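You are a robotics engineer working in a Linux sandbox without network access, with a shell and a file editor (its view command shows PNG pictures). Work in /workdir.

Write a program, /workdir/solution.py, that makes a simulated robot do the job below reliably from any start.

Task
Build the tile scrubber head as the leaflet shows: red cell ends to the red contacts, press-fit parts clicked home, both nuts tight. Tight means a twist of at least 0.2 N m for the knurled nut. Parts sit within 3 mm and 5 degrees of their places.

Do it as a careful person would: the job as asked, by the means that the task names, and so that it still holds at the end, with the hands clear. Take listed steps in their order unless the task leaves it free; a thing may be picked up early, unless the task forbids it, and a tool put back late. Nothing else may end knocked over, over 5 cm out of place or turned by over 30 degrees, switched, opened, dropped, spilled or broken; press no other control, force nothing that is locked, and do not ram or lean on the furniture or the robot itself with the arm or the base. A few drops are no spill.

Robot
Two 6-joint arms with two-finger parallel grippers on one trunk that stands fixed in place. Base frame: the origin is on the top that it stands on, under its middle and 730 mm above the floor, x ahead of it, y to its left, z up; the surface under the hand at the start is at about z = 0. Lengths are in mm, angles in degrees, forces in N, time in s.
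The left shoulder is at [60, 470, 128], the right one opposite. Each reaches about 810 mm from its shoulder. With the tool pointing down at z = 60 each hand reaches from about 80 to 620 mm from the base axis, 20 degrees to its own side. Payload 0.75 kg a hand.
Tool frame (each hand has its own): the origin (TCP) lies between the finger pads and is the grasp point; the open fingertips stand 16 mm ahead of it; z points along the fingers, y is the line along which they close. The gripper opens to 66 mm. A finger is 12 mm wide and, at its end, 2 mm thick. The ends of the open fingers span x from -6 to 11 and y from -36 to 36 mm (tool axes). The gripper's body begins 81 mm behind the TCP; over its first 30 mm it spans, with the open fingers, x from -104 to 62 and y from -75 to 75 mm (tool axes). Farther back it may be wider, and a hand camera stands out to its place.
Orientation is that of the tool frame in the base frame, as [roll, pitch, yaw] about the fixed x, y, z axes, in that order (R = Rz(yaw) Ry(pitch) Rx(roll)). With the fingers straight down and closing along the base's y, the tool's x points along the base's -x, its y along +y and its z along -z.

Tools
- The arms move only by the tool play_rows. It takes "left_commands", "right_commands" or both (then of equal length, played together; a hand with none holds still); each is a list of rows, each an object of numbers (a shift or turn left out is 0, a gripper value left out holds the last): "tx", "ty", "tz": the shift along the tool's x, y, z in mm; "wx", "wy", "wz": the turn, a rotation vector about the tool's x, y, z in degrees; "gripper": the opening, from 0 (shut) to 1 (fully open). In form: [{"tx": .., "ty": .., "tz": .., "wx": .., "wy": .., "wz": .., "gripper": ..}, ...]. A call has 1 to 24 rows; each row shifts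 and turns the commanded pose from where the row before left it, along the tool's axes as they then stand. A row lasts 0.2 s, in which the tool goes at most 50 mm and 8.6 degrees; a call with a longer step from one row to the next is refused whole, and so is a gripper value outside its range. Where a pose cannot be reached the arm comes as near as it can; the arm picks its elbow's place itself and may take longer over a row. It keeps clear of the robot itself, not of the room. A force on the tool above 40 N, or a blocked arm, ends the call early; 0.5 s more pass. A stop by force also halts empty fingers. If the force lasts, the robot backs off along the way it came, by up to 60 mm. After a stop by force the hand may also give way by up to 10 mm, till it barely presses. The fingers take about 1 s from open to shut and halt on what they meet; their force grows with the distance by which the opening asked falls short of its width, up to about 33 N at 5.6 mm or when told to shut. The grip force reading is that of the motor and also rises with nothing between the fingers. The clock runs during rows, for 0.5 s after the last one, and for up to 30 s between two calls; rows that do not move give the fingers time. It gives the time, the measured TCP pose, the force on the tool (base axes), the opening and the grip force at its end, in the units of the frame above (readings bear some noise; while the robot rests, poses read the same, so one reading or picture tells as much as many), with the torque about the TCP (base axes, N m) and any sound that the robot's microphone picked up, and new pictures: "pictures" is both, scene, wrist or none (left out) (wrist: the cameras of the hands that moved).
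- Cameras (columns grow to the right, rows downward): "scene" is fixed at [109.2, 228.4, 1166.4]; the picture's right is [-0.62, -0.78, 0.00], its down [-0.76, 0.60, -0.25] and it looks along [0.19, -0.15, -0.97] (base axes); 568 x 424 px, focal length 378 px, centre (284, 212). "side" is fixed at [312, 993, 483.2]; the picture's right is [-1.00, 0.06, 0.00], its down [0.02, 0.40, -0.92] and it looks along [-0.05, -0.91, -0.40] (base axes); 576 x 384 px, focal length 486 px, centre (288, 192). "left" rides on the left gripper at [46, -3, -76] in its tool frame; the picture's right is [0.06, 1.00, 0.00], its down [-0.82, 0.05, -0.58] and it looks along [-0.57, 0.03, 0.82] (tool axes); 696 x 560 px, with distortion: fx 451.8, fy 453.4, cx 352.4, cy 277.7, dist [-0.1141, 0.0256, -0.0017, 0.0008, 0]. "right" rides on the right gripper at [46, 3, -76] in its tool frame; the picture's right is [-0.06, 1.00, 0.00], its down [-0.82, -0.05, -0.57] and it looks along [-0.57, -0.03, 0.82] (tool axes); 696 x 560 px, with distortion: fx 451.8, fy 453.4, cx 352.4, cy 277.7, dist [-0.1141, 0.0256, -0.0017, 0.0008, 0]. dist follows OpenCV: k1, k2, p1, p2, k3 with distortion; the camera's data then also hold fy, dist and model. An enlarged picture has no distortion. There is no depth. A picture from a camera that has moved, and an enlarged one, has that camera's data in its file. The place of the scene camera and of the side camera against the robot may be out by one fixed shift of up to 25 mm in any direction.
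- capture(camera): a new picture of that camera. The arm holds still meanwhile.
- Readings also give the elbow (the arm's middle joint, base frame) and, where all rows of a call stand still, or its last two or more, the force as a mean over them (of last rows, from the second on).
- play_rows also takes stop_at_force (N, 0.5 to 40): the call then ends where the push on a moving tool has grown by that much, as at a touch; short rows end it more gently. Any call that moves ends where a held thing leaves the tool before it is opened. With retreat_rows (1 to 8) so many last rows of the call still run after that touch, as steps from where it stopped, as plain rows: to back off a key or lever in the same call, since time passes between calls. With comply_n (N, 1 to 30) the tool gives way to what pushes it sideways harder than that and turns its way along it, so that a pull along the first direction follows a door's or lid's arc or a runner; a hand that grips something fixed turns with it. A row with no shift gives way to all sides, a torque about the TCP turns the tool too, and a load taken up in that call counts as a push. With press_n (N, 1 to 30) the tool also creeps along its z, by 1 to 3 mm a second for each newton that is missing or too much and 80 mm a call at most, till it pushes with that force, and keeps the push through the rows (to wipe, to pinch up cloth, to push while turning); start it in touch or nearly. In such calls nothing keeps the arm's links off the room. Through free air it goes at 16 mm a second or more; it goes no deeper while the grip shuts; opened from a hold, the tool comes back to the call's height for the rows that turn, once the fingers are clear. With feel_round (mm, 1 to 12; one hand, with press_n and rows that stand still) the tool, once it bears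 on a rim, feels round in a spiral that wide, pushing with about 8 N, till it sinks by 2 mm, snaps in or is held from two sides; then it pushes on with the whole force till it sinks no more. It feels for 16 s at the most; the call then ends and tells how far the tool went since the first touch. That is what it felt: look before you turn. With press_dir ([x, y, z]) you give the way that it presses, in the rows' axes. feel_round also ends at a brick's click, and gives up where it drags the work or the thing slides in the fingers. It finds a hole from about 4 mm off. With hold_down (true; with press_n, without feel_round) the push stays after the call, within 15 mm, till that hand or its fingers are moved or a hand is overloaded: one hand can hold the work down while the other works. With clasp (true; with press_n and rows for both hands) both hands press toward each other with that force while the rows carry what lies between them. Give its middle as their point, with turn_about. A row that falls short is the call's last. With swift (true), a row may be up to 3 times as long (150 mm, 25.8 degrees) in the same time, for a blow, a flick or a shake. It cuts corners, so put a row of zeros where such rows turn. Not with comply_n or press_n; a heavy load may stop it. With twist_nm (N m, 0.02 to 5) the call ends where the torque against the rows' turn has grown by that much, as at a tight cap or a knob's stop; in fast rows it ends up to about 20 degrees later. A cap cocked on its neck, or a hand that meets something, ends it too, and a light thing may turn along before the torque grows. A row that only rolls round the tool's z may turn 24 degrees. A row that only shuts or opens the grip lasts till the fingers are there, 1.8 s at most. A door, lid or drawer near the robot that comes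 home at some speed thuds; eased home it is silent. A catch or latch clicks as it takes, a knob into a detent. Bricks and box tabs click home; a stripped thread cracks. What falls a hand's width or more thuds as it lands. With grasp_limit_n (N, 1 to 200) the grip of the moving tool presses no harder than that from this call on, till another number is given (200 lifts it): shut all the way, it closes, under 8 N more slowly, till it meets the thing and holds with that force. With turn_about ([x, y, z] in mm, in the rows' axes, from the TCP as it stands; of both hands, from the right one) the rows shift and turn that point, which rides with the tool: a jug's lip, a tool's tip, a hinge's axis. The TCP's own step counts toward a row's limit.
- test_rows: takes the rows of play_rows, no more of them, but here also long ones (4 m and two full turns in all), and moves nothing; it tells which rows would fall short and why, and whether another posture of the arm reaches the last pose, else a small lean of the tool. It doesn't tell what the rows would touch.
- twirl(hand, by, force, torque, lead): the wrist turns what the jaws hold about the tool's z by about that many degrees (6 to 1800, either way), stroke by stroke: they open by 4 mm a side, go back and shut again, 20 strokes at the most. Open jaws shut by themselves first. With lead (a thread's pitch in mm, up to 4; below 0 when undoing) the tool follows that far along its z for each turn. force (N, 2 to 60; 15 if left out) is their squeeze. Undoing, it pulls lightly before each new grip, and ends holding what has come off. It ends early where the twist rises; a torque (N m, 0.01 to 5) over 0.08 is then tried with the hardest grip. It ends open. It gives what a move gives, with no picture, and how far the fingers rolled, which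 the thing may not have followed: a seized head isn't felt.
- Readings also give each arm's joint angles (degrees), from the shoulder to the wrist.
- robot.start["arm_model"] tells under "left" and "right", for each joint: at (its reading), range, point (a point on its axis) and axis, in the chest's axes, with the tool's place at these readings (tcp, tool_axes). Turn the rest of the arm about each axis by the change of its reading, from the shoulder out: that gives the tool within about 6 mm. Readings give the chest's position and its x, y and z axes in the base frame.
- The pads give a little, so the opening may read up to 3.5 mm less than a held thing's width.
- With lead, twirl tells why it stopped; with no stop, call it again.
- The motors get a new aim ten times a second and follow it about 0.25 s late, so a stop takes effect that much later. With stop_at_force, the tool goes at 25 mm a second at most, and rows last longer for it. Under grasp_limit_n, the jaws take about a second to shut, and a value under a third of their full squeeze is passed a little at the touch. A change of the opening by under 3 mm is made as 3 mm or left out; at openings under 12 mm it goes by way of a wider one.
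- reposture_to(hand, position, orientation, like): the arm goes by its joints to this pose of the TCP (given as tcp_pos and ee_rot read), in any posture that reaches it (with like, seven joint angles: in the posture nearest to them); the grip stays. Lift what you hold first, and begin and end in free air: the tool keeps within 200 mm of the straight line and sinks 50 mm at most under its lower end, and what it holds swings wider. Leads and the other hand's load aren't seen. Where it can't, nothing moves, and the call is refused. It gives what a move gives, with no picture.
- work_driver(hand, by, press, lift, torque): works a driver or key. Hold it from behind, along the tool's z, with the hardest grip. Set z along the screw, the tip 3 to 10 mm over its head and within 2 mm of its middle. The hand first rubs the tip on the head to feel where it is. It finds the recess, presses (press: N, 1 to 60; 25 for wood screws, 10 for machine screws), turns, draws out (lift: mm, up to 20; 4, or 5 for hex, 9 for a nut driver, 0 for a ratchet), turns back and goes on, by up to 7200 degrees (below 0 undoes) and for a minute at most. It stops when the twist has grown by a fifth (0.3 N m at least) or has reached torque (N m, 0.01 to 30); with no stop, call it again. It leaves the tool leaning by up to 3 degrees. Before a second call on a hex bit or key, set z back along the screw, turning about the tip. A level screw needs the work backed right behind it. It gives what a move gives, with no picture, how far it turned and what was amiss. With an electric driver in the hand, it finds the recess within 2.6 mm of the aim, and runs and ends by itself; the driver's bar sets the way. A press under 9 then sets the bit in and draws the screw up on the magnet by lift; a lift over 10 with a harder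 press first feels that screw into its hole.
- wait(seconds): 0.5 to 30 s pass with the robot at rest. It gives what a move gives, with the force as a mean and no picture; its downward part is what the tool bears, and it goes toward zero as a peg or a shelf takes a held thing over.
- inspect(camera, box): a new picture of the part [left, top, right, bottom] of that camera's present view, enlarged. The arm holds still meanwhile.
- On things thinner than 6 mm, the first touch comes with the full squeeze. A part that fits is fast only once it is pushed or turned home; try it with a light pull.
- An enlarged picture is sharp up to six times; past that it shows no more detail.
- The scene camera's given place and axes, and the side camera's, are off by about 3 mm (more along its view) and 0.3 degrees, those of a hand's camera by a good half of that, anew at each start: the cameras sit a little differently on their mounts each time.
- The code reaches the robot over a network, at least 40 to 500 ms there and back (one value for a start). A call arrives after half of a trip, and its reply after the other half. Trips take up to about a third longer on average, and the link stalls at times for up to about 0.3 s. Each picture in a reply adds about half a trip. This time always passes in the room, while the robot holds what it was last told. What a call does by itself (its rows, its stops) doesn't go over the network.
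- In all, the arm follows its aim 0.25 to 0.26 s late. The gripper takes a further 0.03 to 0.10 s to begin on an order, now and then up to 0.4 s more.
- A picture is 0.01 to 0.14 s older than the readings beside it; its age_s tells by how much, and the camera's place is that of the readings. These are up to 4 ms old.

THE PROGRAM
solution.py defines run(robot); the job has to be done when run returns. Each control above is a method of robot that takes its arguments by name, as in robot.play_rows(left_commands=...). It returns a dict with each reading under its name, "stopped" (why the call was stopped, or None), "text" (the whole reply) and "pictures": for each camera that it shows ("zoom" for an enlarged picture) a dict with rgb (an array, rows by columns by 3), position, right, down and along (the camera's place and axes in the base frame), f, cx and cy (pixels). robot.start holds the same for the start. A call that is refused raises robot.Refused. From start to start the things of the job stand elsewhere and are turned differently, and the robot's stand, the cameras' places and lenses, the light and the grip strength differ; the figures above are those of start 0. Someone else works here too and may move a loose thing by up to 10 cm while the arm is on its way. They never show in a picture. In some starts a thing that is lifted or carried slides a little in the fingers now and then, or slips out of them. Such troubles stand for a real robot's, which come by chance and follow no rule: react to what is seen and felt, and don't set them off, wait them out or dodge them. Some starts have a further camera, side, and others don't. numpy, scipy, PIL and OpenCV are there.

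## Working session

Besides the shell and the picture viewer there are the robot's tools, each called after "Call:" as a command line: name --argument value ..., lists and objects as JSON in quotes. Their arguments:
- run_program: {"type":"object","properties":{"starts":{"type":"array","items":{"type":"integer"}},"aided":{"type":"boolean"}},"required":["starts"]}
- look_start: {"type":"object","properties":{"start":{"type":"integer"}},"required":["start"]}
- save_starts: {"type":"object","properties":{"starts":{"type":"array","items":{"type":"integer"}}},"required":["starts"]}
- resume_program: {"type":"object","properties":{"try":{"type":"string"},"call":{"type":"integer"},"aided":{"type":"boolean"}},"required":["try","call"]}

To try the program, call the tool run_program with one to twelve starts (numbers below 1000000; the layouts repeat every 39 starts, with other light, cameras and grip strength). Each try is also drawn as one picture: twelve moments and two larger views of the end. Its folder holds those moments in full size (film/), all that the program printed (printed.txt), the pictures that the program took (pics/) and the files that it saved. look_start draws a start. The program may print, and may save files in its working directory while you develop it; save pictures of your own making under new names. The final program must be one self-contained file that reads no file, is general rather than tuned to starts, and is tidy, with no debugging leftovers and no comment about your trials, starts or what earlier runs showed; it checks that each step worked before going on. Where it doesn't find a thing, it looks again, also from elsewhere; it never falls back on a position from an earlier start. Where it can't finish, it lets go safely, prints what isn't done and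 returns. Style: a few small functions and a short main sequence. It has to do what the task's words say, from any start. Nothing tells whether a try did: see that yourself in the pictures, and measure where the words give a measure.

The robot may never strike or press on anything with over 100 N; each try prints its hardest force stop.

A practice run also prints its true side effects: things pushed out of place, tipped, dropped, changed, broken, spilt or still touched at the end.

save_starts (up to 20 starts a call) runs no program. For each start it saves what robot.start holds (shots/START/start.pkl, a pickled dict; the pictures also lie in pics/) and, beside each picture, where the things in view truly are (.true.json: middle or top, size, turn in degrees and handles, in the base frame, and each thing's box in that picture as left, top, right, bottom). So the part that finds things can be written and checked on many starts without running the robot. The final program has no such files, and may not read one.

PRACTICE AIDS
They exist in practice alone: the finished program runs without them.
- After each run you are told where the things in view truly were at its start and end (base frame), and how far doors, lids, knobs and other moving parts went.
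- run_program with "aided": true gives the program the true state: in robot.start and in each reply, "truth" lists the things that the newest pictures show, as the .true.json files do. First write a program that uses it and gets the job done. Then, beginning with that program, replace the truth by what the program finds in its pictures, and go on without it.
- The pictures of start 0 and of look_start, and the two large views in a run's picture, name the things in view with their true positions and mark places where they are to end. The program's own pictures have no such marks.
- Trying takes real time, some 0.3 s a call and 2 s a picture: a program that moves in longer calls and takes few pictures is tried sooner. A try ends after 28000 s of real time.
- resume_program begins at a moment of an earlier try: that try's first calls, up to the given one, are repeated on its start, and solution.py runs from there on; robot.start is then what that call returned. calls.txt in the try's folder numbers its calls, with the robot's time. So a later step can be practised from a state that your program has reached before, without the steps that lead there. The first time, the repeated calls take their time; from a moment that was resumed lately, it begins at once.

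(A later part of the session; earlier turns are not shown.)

Call:
run_program --starts '[0,1,2,3,4,7,9]' --aided true

```text
start 0: the program ran to its end; ended at 50 s after 35 calls; force stops 0; side effects: none; picture: runs/006_start0/film.png
truly, at the start (base frame, mm): sole plate middle [266.0, 377.0, 29.0], turned 83.0 degrees; idler gear middle [455.0, 340.0, 25.0], turned -90.0 degrees; drive gear middle [458.0, 180.0, 42.0], turned -90.0 degrees; driving disc middle [325.0, -210.0, 25.0], turned -90.0 degrees; brush ring middle [475.0, -210.0, 32.0], turned -90.0 degrees; idler gear middle [533.0, 254.0, 25.0], turned 176.0 degrees; drive gear middle [458.0, 263.0, 42.0], turned -90.0 degrees; driving disc middle [231.0, -373.0, 24.0], turned -7.0 degrees; brush ring middle [513.0, -366.0, 32.0], turned 145.0 degrees; motor middle [531.0, 352.0, 31.0], turned -170.0 degrees; pinion middle [507.0, 436.0, 25.0], turned -136.0 degrees; control module middle [536.0, 1.0, 30.0], turned 92.0 degrees; fuse middle [506.0, 177.0, 24.0], turned -62.0 degrees; battery cell middle [272.0, 65.0, 30.0], turned -90.0 degrees; knurled nut middle [393.0, 439.0, 24.0], turned 100.0 degrees; brush lock middle [376.0, 193.0, 25.0], turned -137.0 degrees
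truly, at the end (base frame, mm): sole plate middle [266.0, 377.0, 29.0], turned 83.0 degrees; idler gear middle [455.0, 340.0, 25.0], turned -90.0 degrees; drive gear middle [458.0, 180.0, 42.0], turned -90.0 degrees; driving disc middle [325.0, -210.0, 25.0], turned -90.0 degrees; brush ring middle [475.0, -210.0, 32.0], turned -90.0 degrees; idler gear middle [533.0, 254.0, 25.0], turned 176.0 degrees; drive gear middle [458.0, 263.0, 42.0], turned -90.0 degrees; driving disc middle [231.0, -373.0, 24.0], turned -7.0 degrees; brush ring middle [513.0, -366.0, 32.0], turned 145.0 degrees; motor middle [531.0, 352.0, 31.0], turned -170.0 degrees; pinion middle [507.0, 436.0, 25.0], turned -136.0 degrees; control module middle [536.0, 1.0, 30.0], turned 92.0 degrees; fuse middle [506.0, 177.0, 24.0], turned -62.0 degrees; battery cell middle [272.0, 65.0, 30.0], turned -90.0 degrees; knurled nut middle [393.0, 439.0, 24.0], turned 100.0 degrees; brush lock middle [376.0, 193.0, 25.0], turned -137.0 degrees
!! stopped in row 9 (right hand): the arm was blocked (upper arm on something outside); the commanded pose is now the measured one []
!! stopped in row 4 (right hand): the arm was blocked (upper arm on something outside); the commanded pose is now the measured one []

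start 1: the program ran to its end; ended at 49 s after 47 calls; force stops 0; side effects: none; picture: runs/006_start1/film.png
truly, at the start (base frame, mm): sole plate middle [266.0, 326.0, 29.0], turned 60.0 degrees; idler gear middle [455.0, 269.0, 25.0], turned -91.0 degrees; drive gear middle [458.0, 130.0, 42.0], turned -90.0 degrees; driving disc middle [352.0, -261.0, 25.0], turned -179.0 degrees; brush ring middle [475.0, -260.0, 32.0], turned -90.0 degrees; idler gear middle [430.0, 388.0, 25.0], turned 51.0 degrees; drive gear middle [458.0, 213.0, 42.0], turned -90.0 degrees; driving disc middle [242.0, -448.0, 25.0], turned 111.0 degrees; brush ring middle [499.0, -502.0, 30.0], turned 129.0 degrees; motor middle [525.0, 290.0, 40.0], turned -90.0 degrees; pinion middle [514.0, 380.0, 25.0], turned 48.0 degrees; control module middle [525.0, -115.0, 30.0], turned -90.0 degrees; fuse middle [531.0, -27.0, 24.0], turned -163.0 degrees; battery cell middle [272.0, 15.0, 30.0], turned -90.0 degrees; knurled nut middle [182.0, 96.0, 7.0], turned -171.0 degrees; brush lock middle [532.0, 135.0, 25.0], turned -90.0 degrees
truly, at the end (base frame, mm): sole plate middle [266.0, 326.0, 29.0], turned 60.0 degrees; idler gear middle [455.0, 269.0, 25.0], turned -91.0 degrees; drive gear middle [458.0, 130.0, 42.0], turned -90.0 degrees; driving disc middle [352.0, -261.0, 25.0], turned -179.0 degrees; brush ring middle [475.0, -260.0, 32.0], turned -90.0 degrees; idler gear middle [430.0, 388.0, 25.0], turned 51.0 degrees; drive gear middle [458.0, 213.0, 42.0], turned -90.0 degrees; driving disc middle [242.0, -448.0, 25.0], turned 111.0 degrees; brush ring middle [499.0, -502.0, 30.0], turned 129.0 degrees; motor middle [509.0, 343.0, 40.0], turned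 -86.0 degrees; pinion middle [514.0, 380.0, 25.0], turned 48.0 degrees; control module middle [525.0, -115.0, 30.0], turned -90.0 degrees; fuse middle [531.0, -27.0, 24.0], turned -163.0 degrees; battery cell middle [272.0, 15.0, 30.0], turned -90.0 degrees; knurled nut middle [182.0, 96.0, 7.0], turned -171.0 degrees; brush lock middle [532.0, 135.0, 25.0], turned -90.0 degrees

start 2: the program ran to its end; ended at 56 s after 47 calls; force stops 0; side effects: none; picture: runs/006_start2/film.png
truly, at the start (base frame, mm): sole plate middle [335.0, 310.0, 29.0], turned -90.0 degrees; idler gear middle [223.0, 292.0, 17.0], turned 156.0 degrees; drive gear middle [458.0, 180.0, 42.0], turned -90.0 degrees; driving disc middle [325.0, -210.0, 25.0], turned -90.0 degrees; brush ring middle [475.0, -210.0, 32.0], turned -90.0 degrees; idler gear middle [456.0, 463.0, 19.0], turned -105.0 degrees; drive gear middle [468.0, 276.0, 42.0], turned 83.0 degrees; driving disc middle [325.0, -355.0, 25.0], turned -90.0 degrees; brush ring middle [486.0, -438.0, 32.0], turned -35.0 degrees; motor middle [514.0, 498.0, 14.0], turned 120.0 degrees; pinion middle [496.0, 387.0, 25.0], turned 20.0 degrees; control module middle [540.0, 19.0, 30.0], turned -8.0 degrees; fuse middle [321.0, 162.0, 24.0], turned -49.0 degrees; battery cell middle [272.0, 65.0, 30.0], turned -90.0 degrees; knurled nut middle [220.0, 48.0, 12.0], turned 89.0 degrees; brush lock middle [532.0, 185.0, 25.0], turned -90.0 degrees
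truly, at the end (base frame, mm): sole plate middle [335.0, 310.0, 29.0], turned -90.0 degrees; idler gear middle [171.0, 265.0, 8.0], turned 146.0 degrees; drive gear middle [458.0, 180.0, 42.0], turned -90.0 degrees; driving disc middle [325.0, -210.0, 25.0], turned -90.0 degrees; brush ring middle [475.0, -210.0, 32.0], turned -90.0 degrees; idler gear middle [456.0, 463.0, 19.0], turned -105.0 degrees; drive gear middle [468.0, 276.0, 42.0], turned 83.0 degrees; driving disc middle [325.0, -355.0, 25.0], turned -90.0 degrees; brush ring middle [486.0, -438.0, 32.0], turned -35.0 degrees; motor middle [514.0, 498.0, 14.0], turned 120.0 degrees; pinion middle [496.0, 387.0, 25.0], turned 20.0 degrees; control module middle [540.0, 19.0, 30.0], turned -8.0 degrees; fuse middle [321.0, 162.0, 24.0], turned -49.0 degrees; battery cell middle [272.0, 65.0, 30.0], turned -90.0 degrees; knurled nut middle [220.0, 48.0, 12.0], turned 89.0 degrees; brush lock middle [532.0, 185.0, 25.0], turned -90.0 degrees
!! stopped in row 9 (right hand): the arm was blocked (upper arm on something outside); the commanded pose is now the measured one []

start 3: the program ran to its end; ended at 60 s after 42 calls; force stops 0; side effects: none; picture: runs/006_start3/film.png
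truly, at the start (base frame, mm): sole plate middle [247.0, 332.0, 29.0], turned -100.0 degrees; idler gear middle [455.0, 340.0, 25.0], turned -90.0 degrees; drive gear middle [458.0, 180.0, 42.0], turned -90.0 degrees; driving disc middle [325.0, -210.0, 25.0], turned -90.0 degrees; brush ring middle [475.0, -210.0, 32.0], turned -90.0 degrees; idler gear middle [450.0, 447.0, 25.0], turned -136.0 degrees; drive gear middle [458.0, 263.0, 42.0], turned -90.0 degrees; driving disc middle [348.0, -357.0, 25.0], turned 0.0 degrees; brush ring middle [507.0, -349.0, 32.0], turned -113.0 degrees; motor middle [544.0, 339.0, 31.0], turned 155.0 degrees; pinion middle [547.0, 378.0, 25.0], turned 5.0 degrees; control module middle [525.0, -65.0, 30.0], turned -90.0 degrees; fuse middle [529.0, -18.0, 24.0], turned -144.0 degrees; battery cell middle [272.0, 65.0, 30.0], turned -90.0 degrees; knurled nut middle [289.0, 156.0, 24.0], turned 56.0 degrees; brush lock middle [532.0, 185.0, 25.0], turned -90.0 degrees
truly, at the end (base frame, mm): sole plate middle [247.0, 332.0, 29.0], turned -100.0 degrees; idler gear middle [455.0, 340.0, 25.0], turned -90.0 degrees; drive gear middle [458.0, 180.0, 42.0], turned -90.0 degrees; driving disc middle [325.0, -210.0, 25.0], turned -90.0 degrees; brush ring middle [475.0, -210.0, 32.0], turned -90.0 degrees; idler gear middle [450.0, 447.0, 25.0], turned -136.0 degrees; drive gear middle [458.0, 263.0, 42.0], turned -90.0 degrees; driving disc middle [348.0, -357.0, 25.0], turned 0.0 degrees; brush ring middle [507.0, -349.0, 32.0], turned -113.0 degrees; motor middle [544.0, 339.0, 31.0], turned 155.0 degrees; pinion middle [547.0, 378.0, 25.0], turned 5.0 degrees; control module middle [525.0, -65.0, 30.0], turned -90.0 degrees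; fuse middle [529.0, -18.0, 24.0], turned -144.0 degrees; battery cell middle [272.0, 65.0, 30.0], turned -90.0 degrees; knurled nut middle [289.0, 156.0, 24.0], turned 56.0 degrees; brush lock middle [532.0, 185.0, 25.0], turned -90.0 degrees
!! stopped in row 9 (right hand): the arm was blocked; the commanded pose is now the measured one []
!! None ['left hand out of reach, approached as far as the arm can: row 12 (row 12: joint 6 at its end (1 is at the shoulder); short by 1.0 mm and 6.0 degrees)']
!! None ['left hand out of reach, approached as far as the arm can: row 1 (row 1: joint 6 at its end (1 is at the shoulder); short by 1.0 mm and 7.0 degrees)']
!! None ['left hand out of reach, approached as far as the arm can: row 6 (row 6: joint 6 at its end (1 is at the shoulder); short by 3.0 mm and 8.0 degrees)']

start 4: the program ran to its end; ended at 55 s after 47 calls; force stops 0; side effects: none; picture: runs/006_start4/film.png
truly, at the start (base frame, mm): sole plate middle [259.0, 338.0, 29.0], turned -166.0 degrees; idler gear middle [455.0, 340.0, 25.0], turned -90.0 degrees; drive gear middle [458.0, 180.0, 42.0], turned -90.0 degrees; driving disc middle [325.0, -210.0, 25.0], turned -90.0 degrees; brush ring middle [475.0, -210.0, 32.0], turned -90.0 degrees; idler gear middle [450.0, 485.0, 8.0], turned 40.0 degrees; drive gear middle [458.0, 263.0, 42.0], turned -90.0 degrees; driving disc middle [277.0, -396.0, 25.0], turned -54.0 degrees; brush ring middle [458.0, -453.0, 30.0], turned 36.0 degrees; motor middle [549.0, 398.0, 31.0], turned -117.0 degrees; pinion middle [516.0, 472.0, 8.0], turned -173.0 degrees; control module middle [533.0, 8.0, 30.0], turned -113.0 degrees; fuse middle [363.0, 163.0, 24.0], turned 101.0 degrees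; battery cell middle [272.0, 65.0, 30.0], turned -90.0 degrees; knurled nut middle [299.0, 169.0, 24.0], turned -89.0 degrees; brush lock middle [532.0, 185.0, 25.0], turned -90.0 degrees
truly, at the end (base frame, mm): sole plate middle [259.0, 338.0, 29.0], turned -166.0 degrees; idler gear middle [455.0, 340.0, 25.0], turned -90.0 degrees; drive gear middle [458.0, 180.0, 42.0], turned -90.0 degrees; driving disc middle [325.0, -210.0, 25.0], turned -90.0 degrees; brush ring middle [475.0, -210.0, 32.0], turned -90.0 degrees; idler gear middle [450.0, 485.0, 8.0], turned 40.0 degrees; drive gear middle [458.0, 263.0, 42.0], turned -90.0 degrees; driving disc middle [277.0, -396.0, 25.0], turned -54.0 degrees; brush ring middle [458.0, -453.0, 30.0], turned 36.0 degrees; motor middle [549.0, 398.0, 31.0], turned -117.0 degrees; pinion middle [516.0, 472.0, 8.0], turned -173.0 degrees; control module middle [533.0, 8.0, 30.0], turned -113.0 degrees; fuse middle [363.0, 163.0, 24.0], turned 101.0 degrees; battery cell middle [272.0, 65.0, 30.0], turned -90.0 degrees; knurled nut middle [327.0, 232.0, 24.0], turned -86.0 degrees; brush lock middle [532.0, 185.0, 25.0], turned -90.0 degrees
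!! stopped in row 9 (right hand): the arm was blocked (upper arm on something outside); the commanded pose is now the measured one []

start 7: the program ran to its end; ended at 73 s after 45 calls; force stops 0; side effects: none; picture: runs/006_start7/film.png
truly, at the start (base frame, mm): sole plate middle [253.0, 317.0, 29.0], turned -164.0 degrees; idler gear middle [315.0, 138.0, 25.0], turned 15.0 degrees; drive gear middle [455.0, 145.0, 42.0], turned 72.0 degrees; driving disc middle [325.0, -260.0, 25.0], turned -90.0 degrees; brush ring middle [475.0, -260.0, 32.0], turned -90.0 degrees; idler gear middle [455.0, 358.0, 25.0], turned -90.0 degrees; drive gear middle [543.0, 425.0, 34.0], turned -171.0 degrees; driving disc middle [261.0, -440.0, 25.0], turned -22.0 degrees; brush ring middle [530.0, -413.0, 32.0], turned 77.0 degrees; motor middle [499.0, 281.0, 31.0], turned -126.0 degrees; pinion middle [413.0, 376.0, 25.0], turned -13.0 degrees; control module middle [535.0, -96.0, 30.0], turned -173.0 degrees; fuse middle [525.0, 25.0, 30.0], turned -90.0 degrees; battery cell middle [272.0, 15.0, 30.0], turned -90.0 degrees; knurled nut middle [222.0, 137.0, 13.0], turned -90.0 degrees; brush lock middle [532.0, 135.0, 25.0], turned -90.0 degrees
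truly, at the end (base frame, mm): sole plate middle [253.0, 317.0, 29.0], turned -164.0 degrees; idler gear middle [315.0, 138.0, 25.0], turned 15.0 degrees; drive gear middle [455.0, 145.0, 42.0], turned 72.0 degrees; driving disc middle [325.0, -260.0, 25.0], turned -90.0 degrees; brush ring middle [475.0, -260.0, 32.0], turned -90.0 degrees; idler gear middle [455.0, 358.0, 25.0], turned -90.0 degrees; drive gear middle [543.0, 425.0, 34.0], turned -171.0 degrees; driving disc middle [261.0, -440.0, 25.0], turned -22.0 degrees; brush ring middle [530.0, -413.0, 32.0], turned 77.0 degrees; motor middle [499.0, 281.0, 31.0], turned -126.0 degrees; pinion middle [413.0, 376.0, 25.0], turned -13.0 degrees; control module middle [535.0, -96.0, 30.0], turned -173.0 degrees; fuse middle [525.0, 25.0, 30.0], turned -90.0 degrees; battery cell middle [272.0, 15.0, 30.0], turned -90.0 degrees; knurled nut middle [222.0, 137.0, 13.0], turned -90.0 degrees; brush lock middle [532.0, 135.0, 25.0], turned -90.0 degrees

start 9: the program ran to its end; ended at 65 s after 42 calls; force stops 0; side effects: none; picture: runs/006_start9/film.png
truly, at the start (base frame, mm): sole plate middle [323.0, 346.0, 29.0], turned -99.0 degrees; idler gear middle [455.0, 340.0, 25.0], turned -90.0 degrees; drive gear middle [458.0, 180.0, 42.0], turned -90.0 degrees; driving disc middle [325.0, -210.0, 25.0], turned -90.0 degrees; brush ring middle [475.0, -210.0, 32.0], turned -90.0 degrees; idler gear middle [470.0, 435.0, 25.0], turned 156.0 degrees; drive gear middle [458.0, 263.0, 42.0], turned -90.0 degrees; driving disc middle [264.0, -376.0, 25.0], turned -16.0 degrees; brush ring middle [481.0, -443.0, 32.0], turned 61.0 degrees; motor middle [543.0, 365.0, 31.0],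 turned -7.0 degrees; pinion middle [474.0, 387.0, 25.0], turned -15.0 degrees; control module middle [538.0, 15.0, 30.0], turned -39.0 degrees; fuse middle [525.0, 75.0, 30.0], turned -90.0 degrees; battery cell middle [272.0, 65.0, 30.0], turned -90.0 degrees; knurled nut middle [265.0, 142.0, 24.0], turned -90.0 degrees; brush lock middle [532.0, 185.0, 25.0], turned -90.0 degrees
truly, at the end (base frame, mm): sole plate middle [323.0, 346.0, 29.0], turned -99.0 degrees; idler gear middle [455.0, 340.0, 25.0], turned -90.0 degrees; drive gear middle [458.0, 180.0, 42.0], turned -90.0 degrees; driving disc middle [325.0, -210.0, 25.0], turned -90.0 degrees; brush ring middle [475.0, -210.0, 32.0], turned -90.0 degrees; idler gear middle [470.0, 435.0, 25.0], turned 156.0 degrees; drive gear middle [458.0, 263.0, 42.0], turned -90.0 degrees; driving disc middle [264.0, -376.0, 25.0], turned -16.0 degrees; brush ring middle [481.0, -443.0, 32.0], turned 61.0 degrees; motor middle [543.0, 365.0, 31.0], turned -7.0 degrees; pinion middle [474.0, 387.0, 25.0], turned -15.0 degrees; control module middle [538.0, 15.0, 30.0], turned -39.0 degrees; fuse middle [525.0, 75.0, 30.0], turned -90.0 degrees; battery cell middle [272.0, 65.0, 30.0], turned -90.0 degrees; knurled nut middle [265.0, 142.0, 24.0], turned -90.0 degrees; brush lock middle [532.0, 185.0, 25.0], turned -90.0 degrees
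!! stopped in row 9 (right hand): the arm was blocked (upper arm on something outside); the commanded pose is now the measured one []
!! None ['left hand out of reach, approached as far as the arm can: row 12 (row 12: joint 6 at its end (1 is at the shoulder); short by 1.0 mm and 6.0 degrees)']
!! None ['left hand out of reach, approached as far as the arm can: row 1 (row 1: joint 6 at its end (1 is at the shoulder); short by 4.0 mm and 7.0 degrees)']
```

```bash
cd /workdir; ls runs
```

```text
002_start1
003_start2
004_start0
005_start0
005_start1
005_start2
006_start0
006_start1
006_start2
006_start3
006_start4
006_start7
006_start9
```

```bash
cd /workdir; cat > tmp/a.py <<'E'
exec(open('dev/base1.py').read())
g=lambda a:(255*(a/255.)**0.55).astype(np.uint8)
L=pickle.load(open(f'runs/006_start3/log.pkl','rb'))
ims=[cv2.resize(p['rgb'][:,:,::-1],(576,440)) for h,c,r,dt in L[1:] for k,p in r['pictures'].items() if h in('sidezoom','hand')]
print(len(ims))
sel=[ims[i] for i in (0,1,2,5,6,8)]
cv2.imwrite('tmp/a.png',g(np.vstack([np.hstack(sel[:3]),np.hstack(sel[3:6])])))
E
python3 tmp/a.py
```

```text
10
```

View /workdir/tmp/a.png

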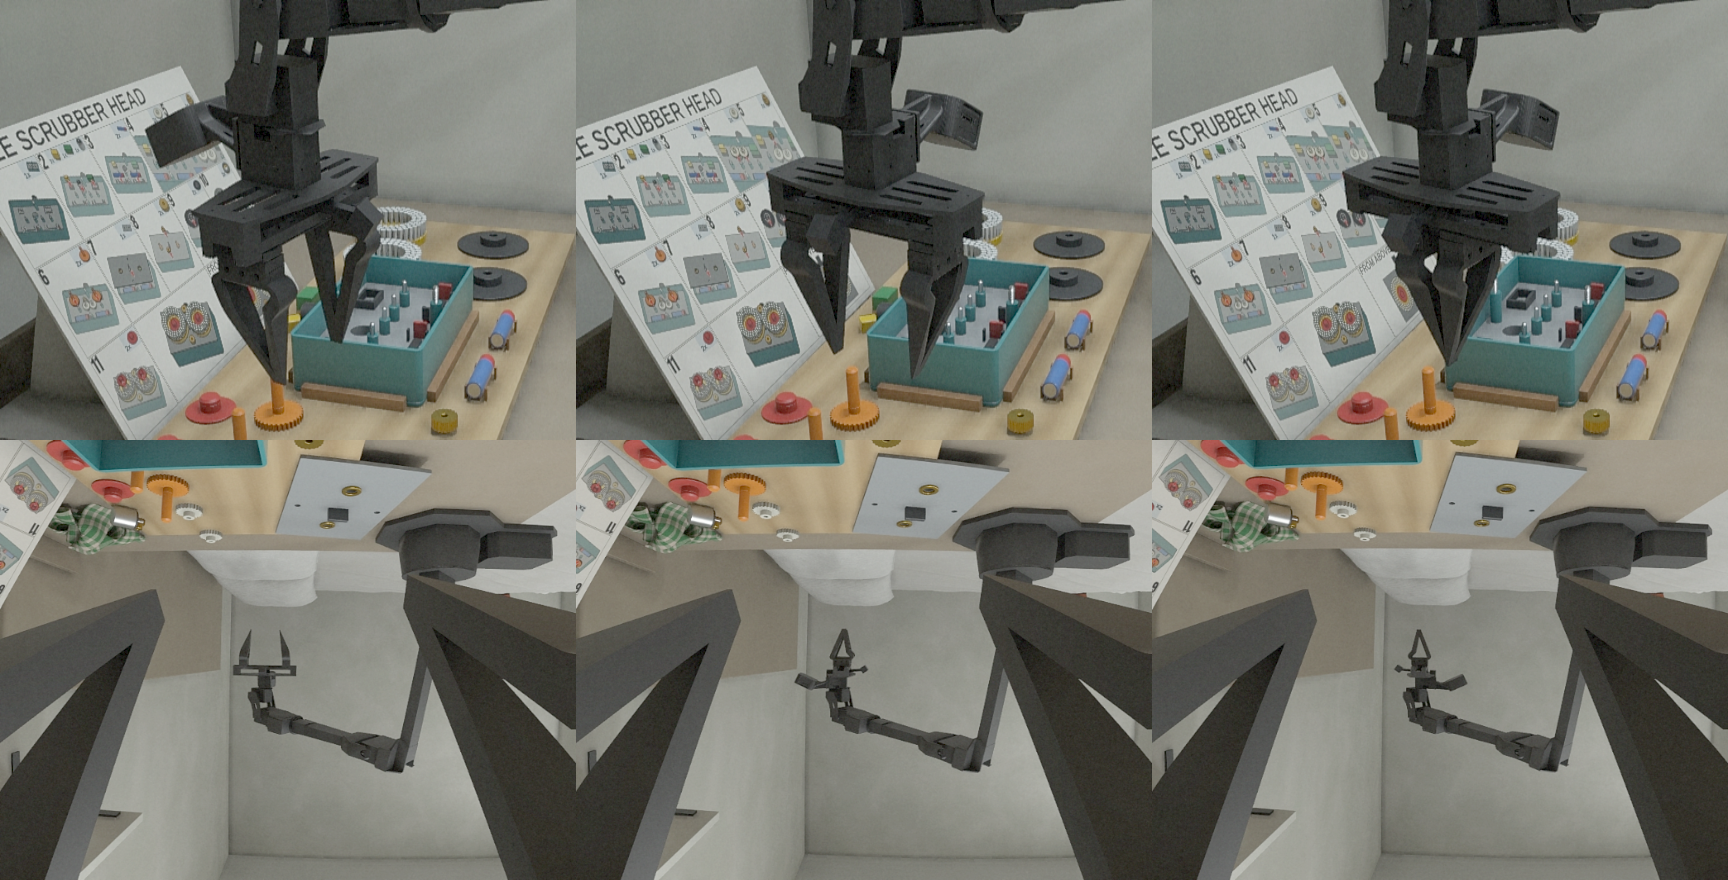

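```bash
cd /workdir; cat > tmp/a.py <<'E'
exec(open('dev/base1.py').read())
g=lambda a:(255*(a/255.)**0.55).astype(np.uint8)
L=pickle.load(open(f'runs/006_start3/log.pkl','rb'))
ims=[(r['left_gripper_width'],p['rgb'][:,:,::-1]) for h,c,r,dt in L[1:] for k,p in r['pictures'].items() if k=='left']
print([w for w,_ in ims])
hand=[p['rgb'][:,:,::-1] for h,c,r,dt in L[1:] for k,p in r['pictures'].items() if h=='hand']
hz=np.hstack([cv2.resize(hand[i][220:400,260:400],None,fx=3.1,fy=3.11,interpolation=cv2.INTER_CUBIC)[:560] for i in (0,1,2,3)])
top=np.hstack([ims[i][1] for i in (0,2,4)])
hz=cv2.copyMakeBorder(hz,0,560-hz.shape[0],0,top.shape[1]-hz.shape[1],0)
cv2.imwrite('tmp/a.png',g(np.vstack([top,hz])))
z=[]
for s in (2,4,7,1,0,9):
    L=pickle.load(open(f'runs/006_start{s}/log.pkl','rb'))
    z+=[(s,h,cv2.resize(p['rgb'][:,:,::-1],(348,280),interpolation=cv2.INTER_AREA)) for h,c,r,dt in L[1:] for k,p in r['pictures'].items() if h.startswith('zoom') and len(h)>4]
print(len(z))
t=[]
for s,h,im in z:
    im=(255*(im/255.)**0.8).astype(np.uint8);cv2.putText(im,f'{s} {h[4:]}',(3,14),0,.5,(0,255,255));t.append(im)
while len(t)%6: t.append(t[0]*0)
rows=[np.hstack(t[i:i+6]) for i in range(0,len(t),6)]
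cv2.imwrite('tmp/b.png',np.vstack(rows[:5]));cv2.imwrite('tmp/c.png',np.vstack(rows[5:]))
E
python3 tmp/a.py
```

```text
[65.9, 49.9, 33.0, 17.0, 0.0]
52
```

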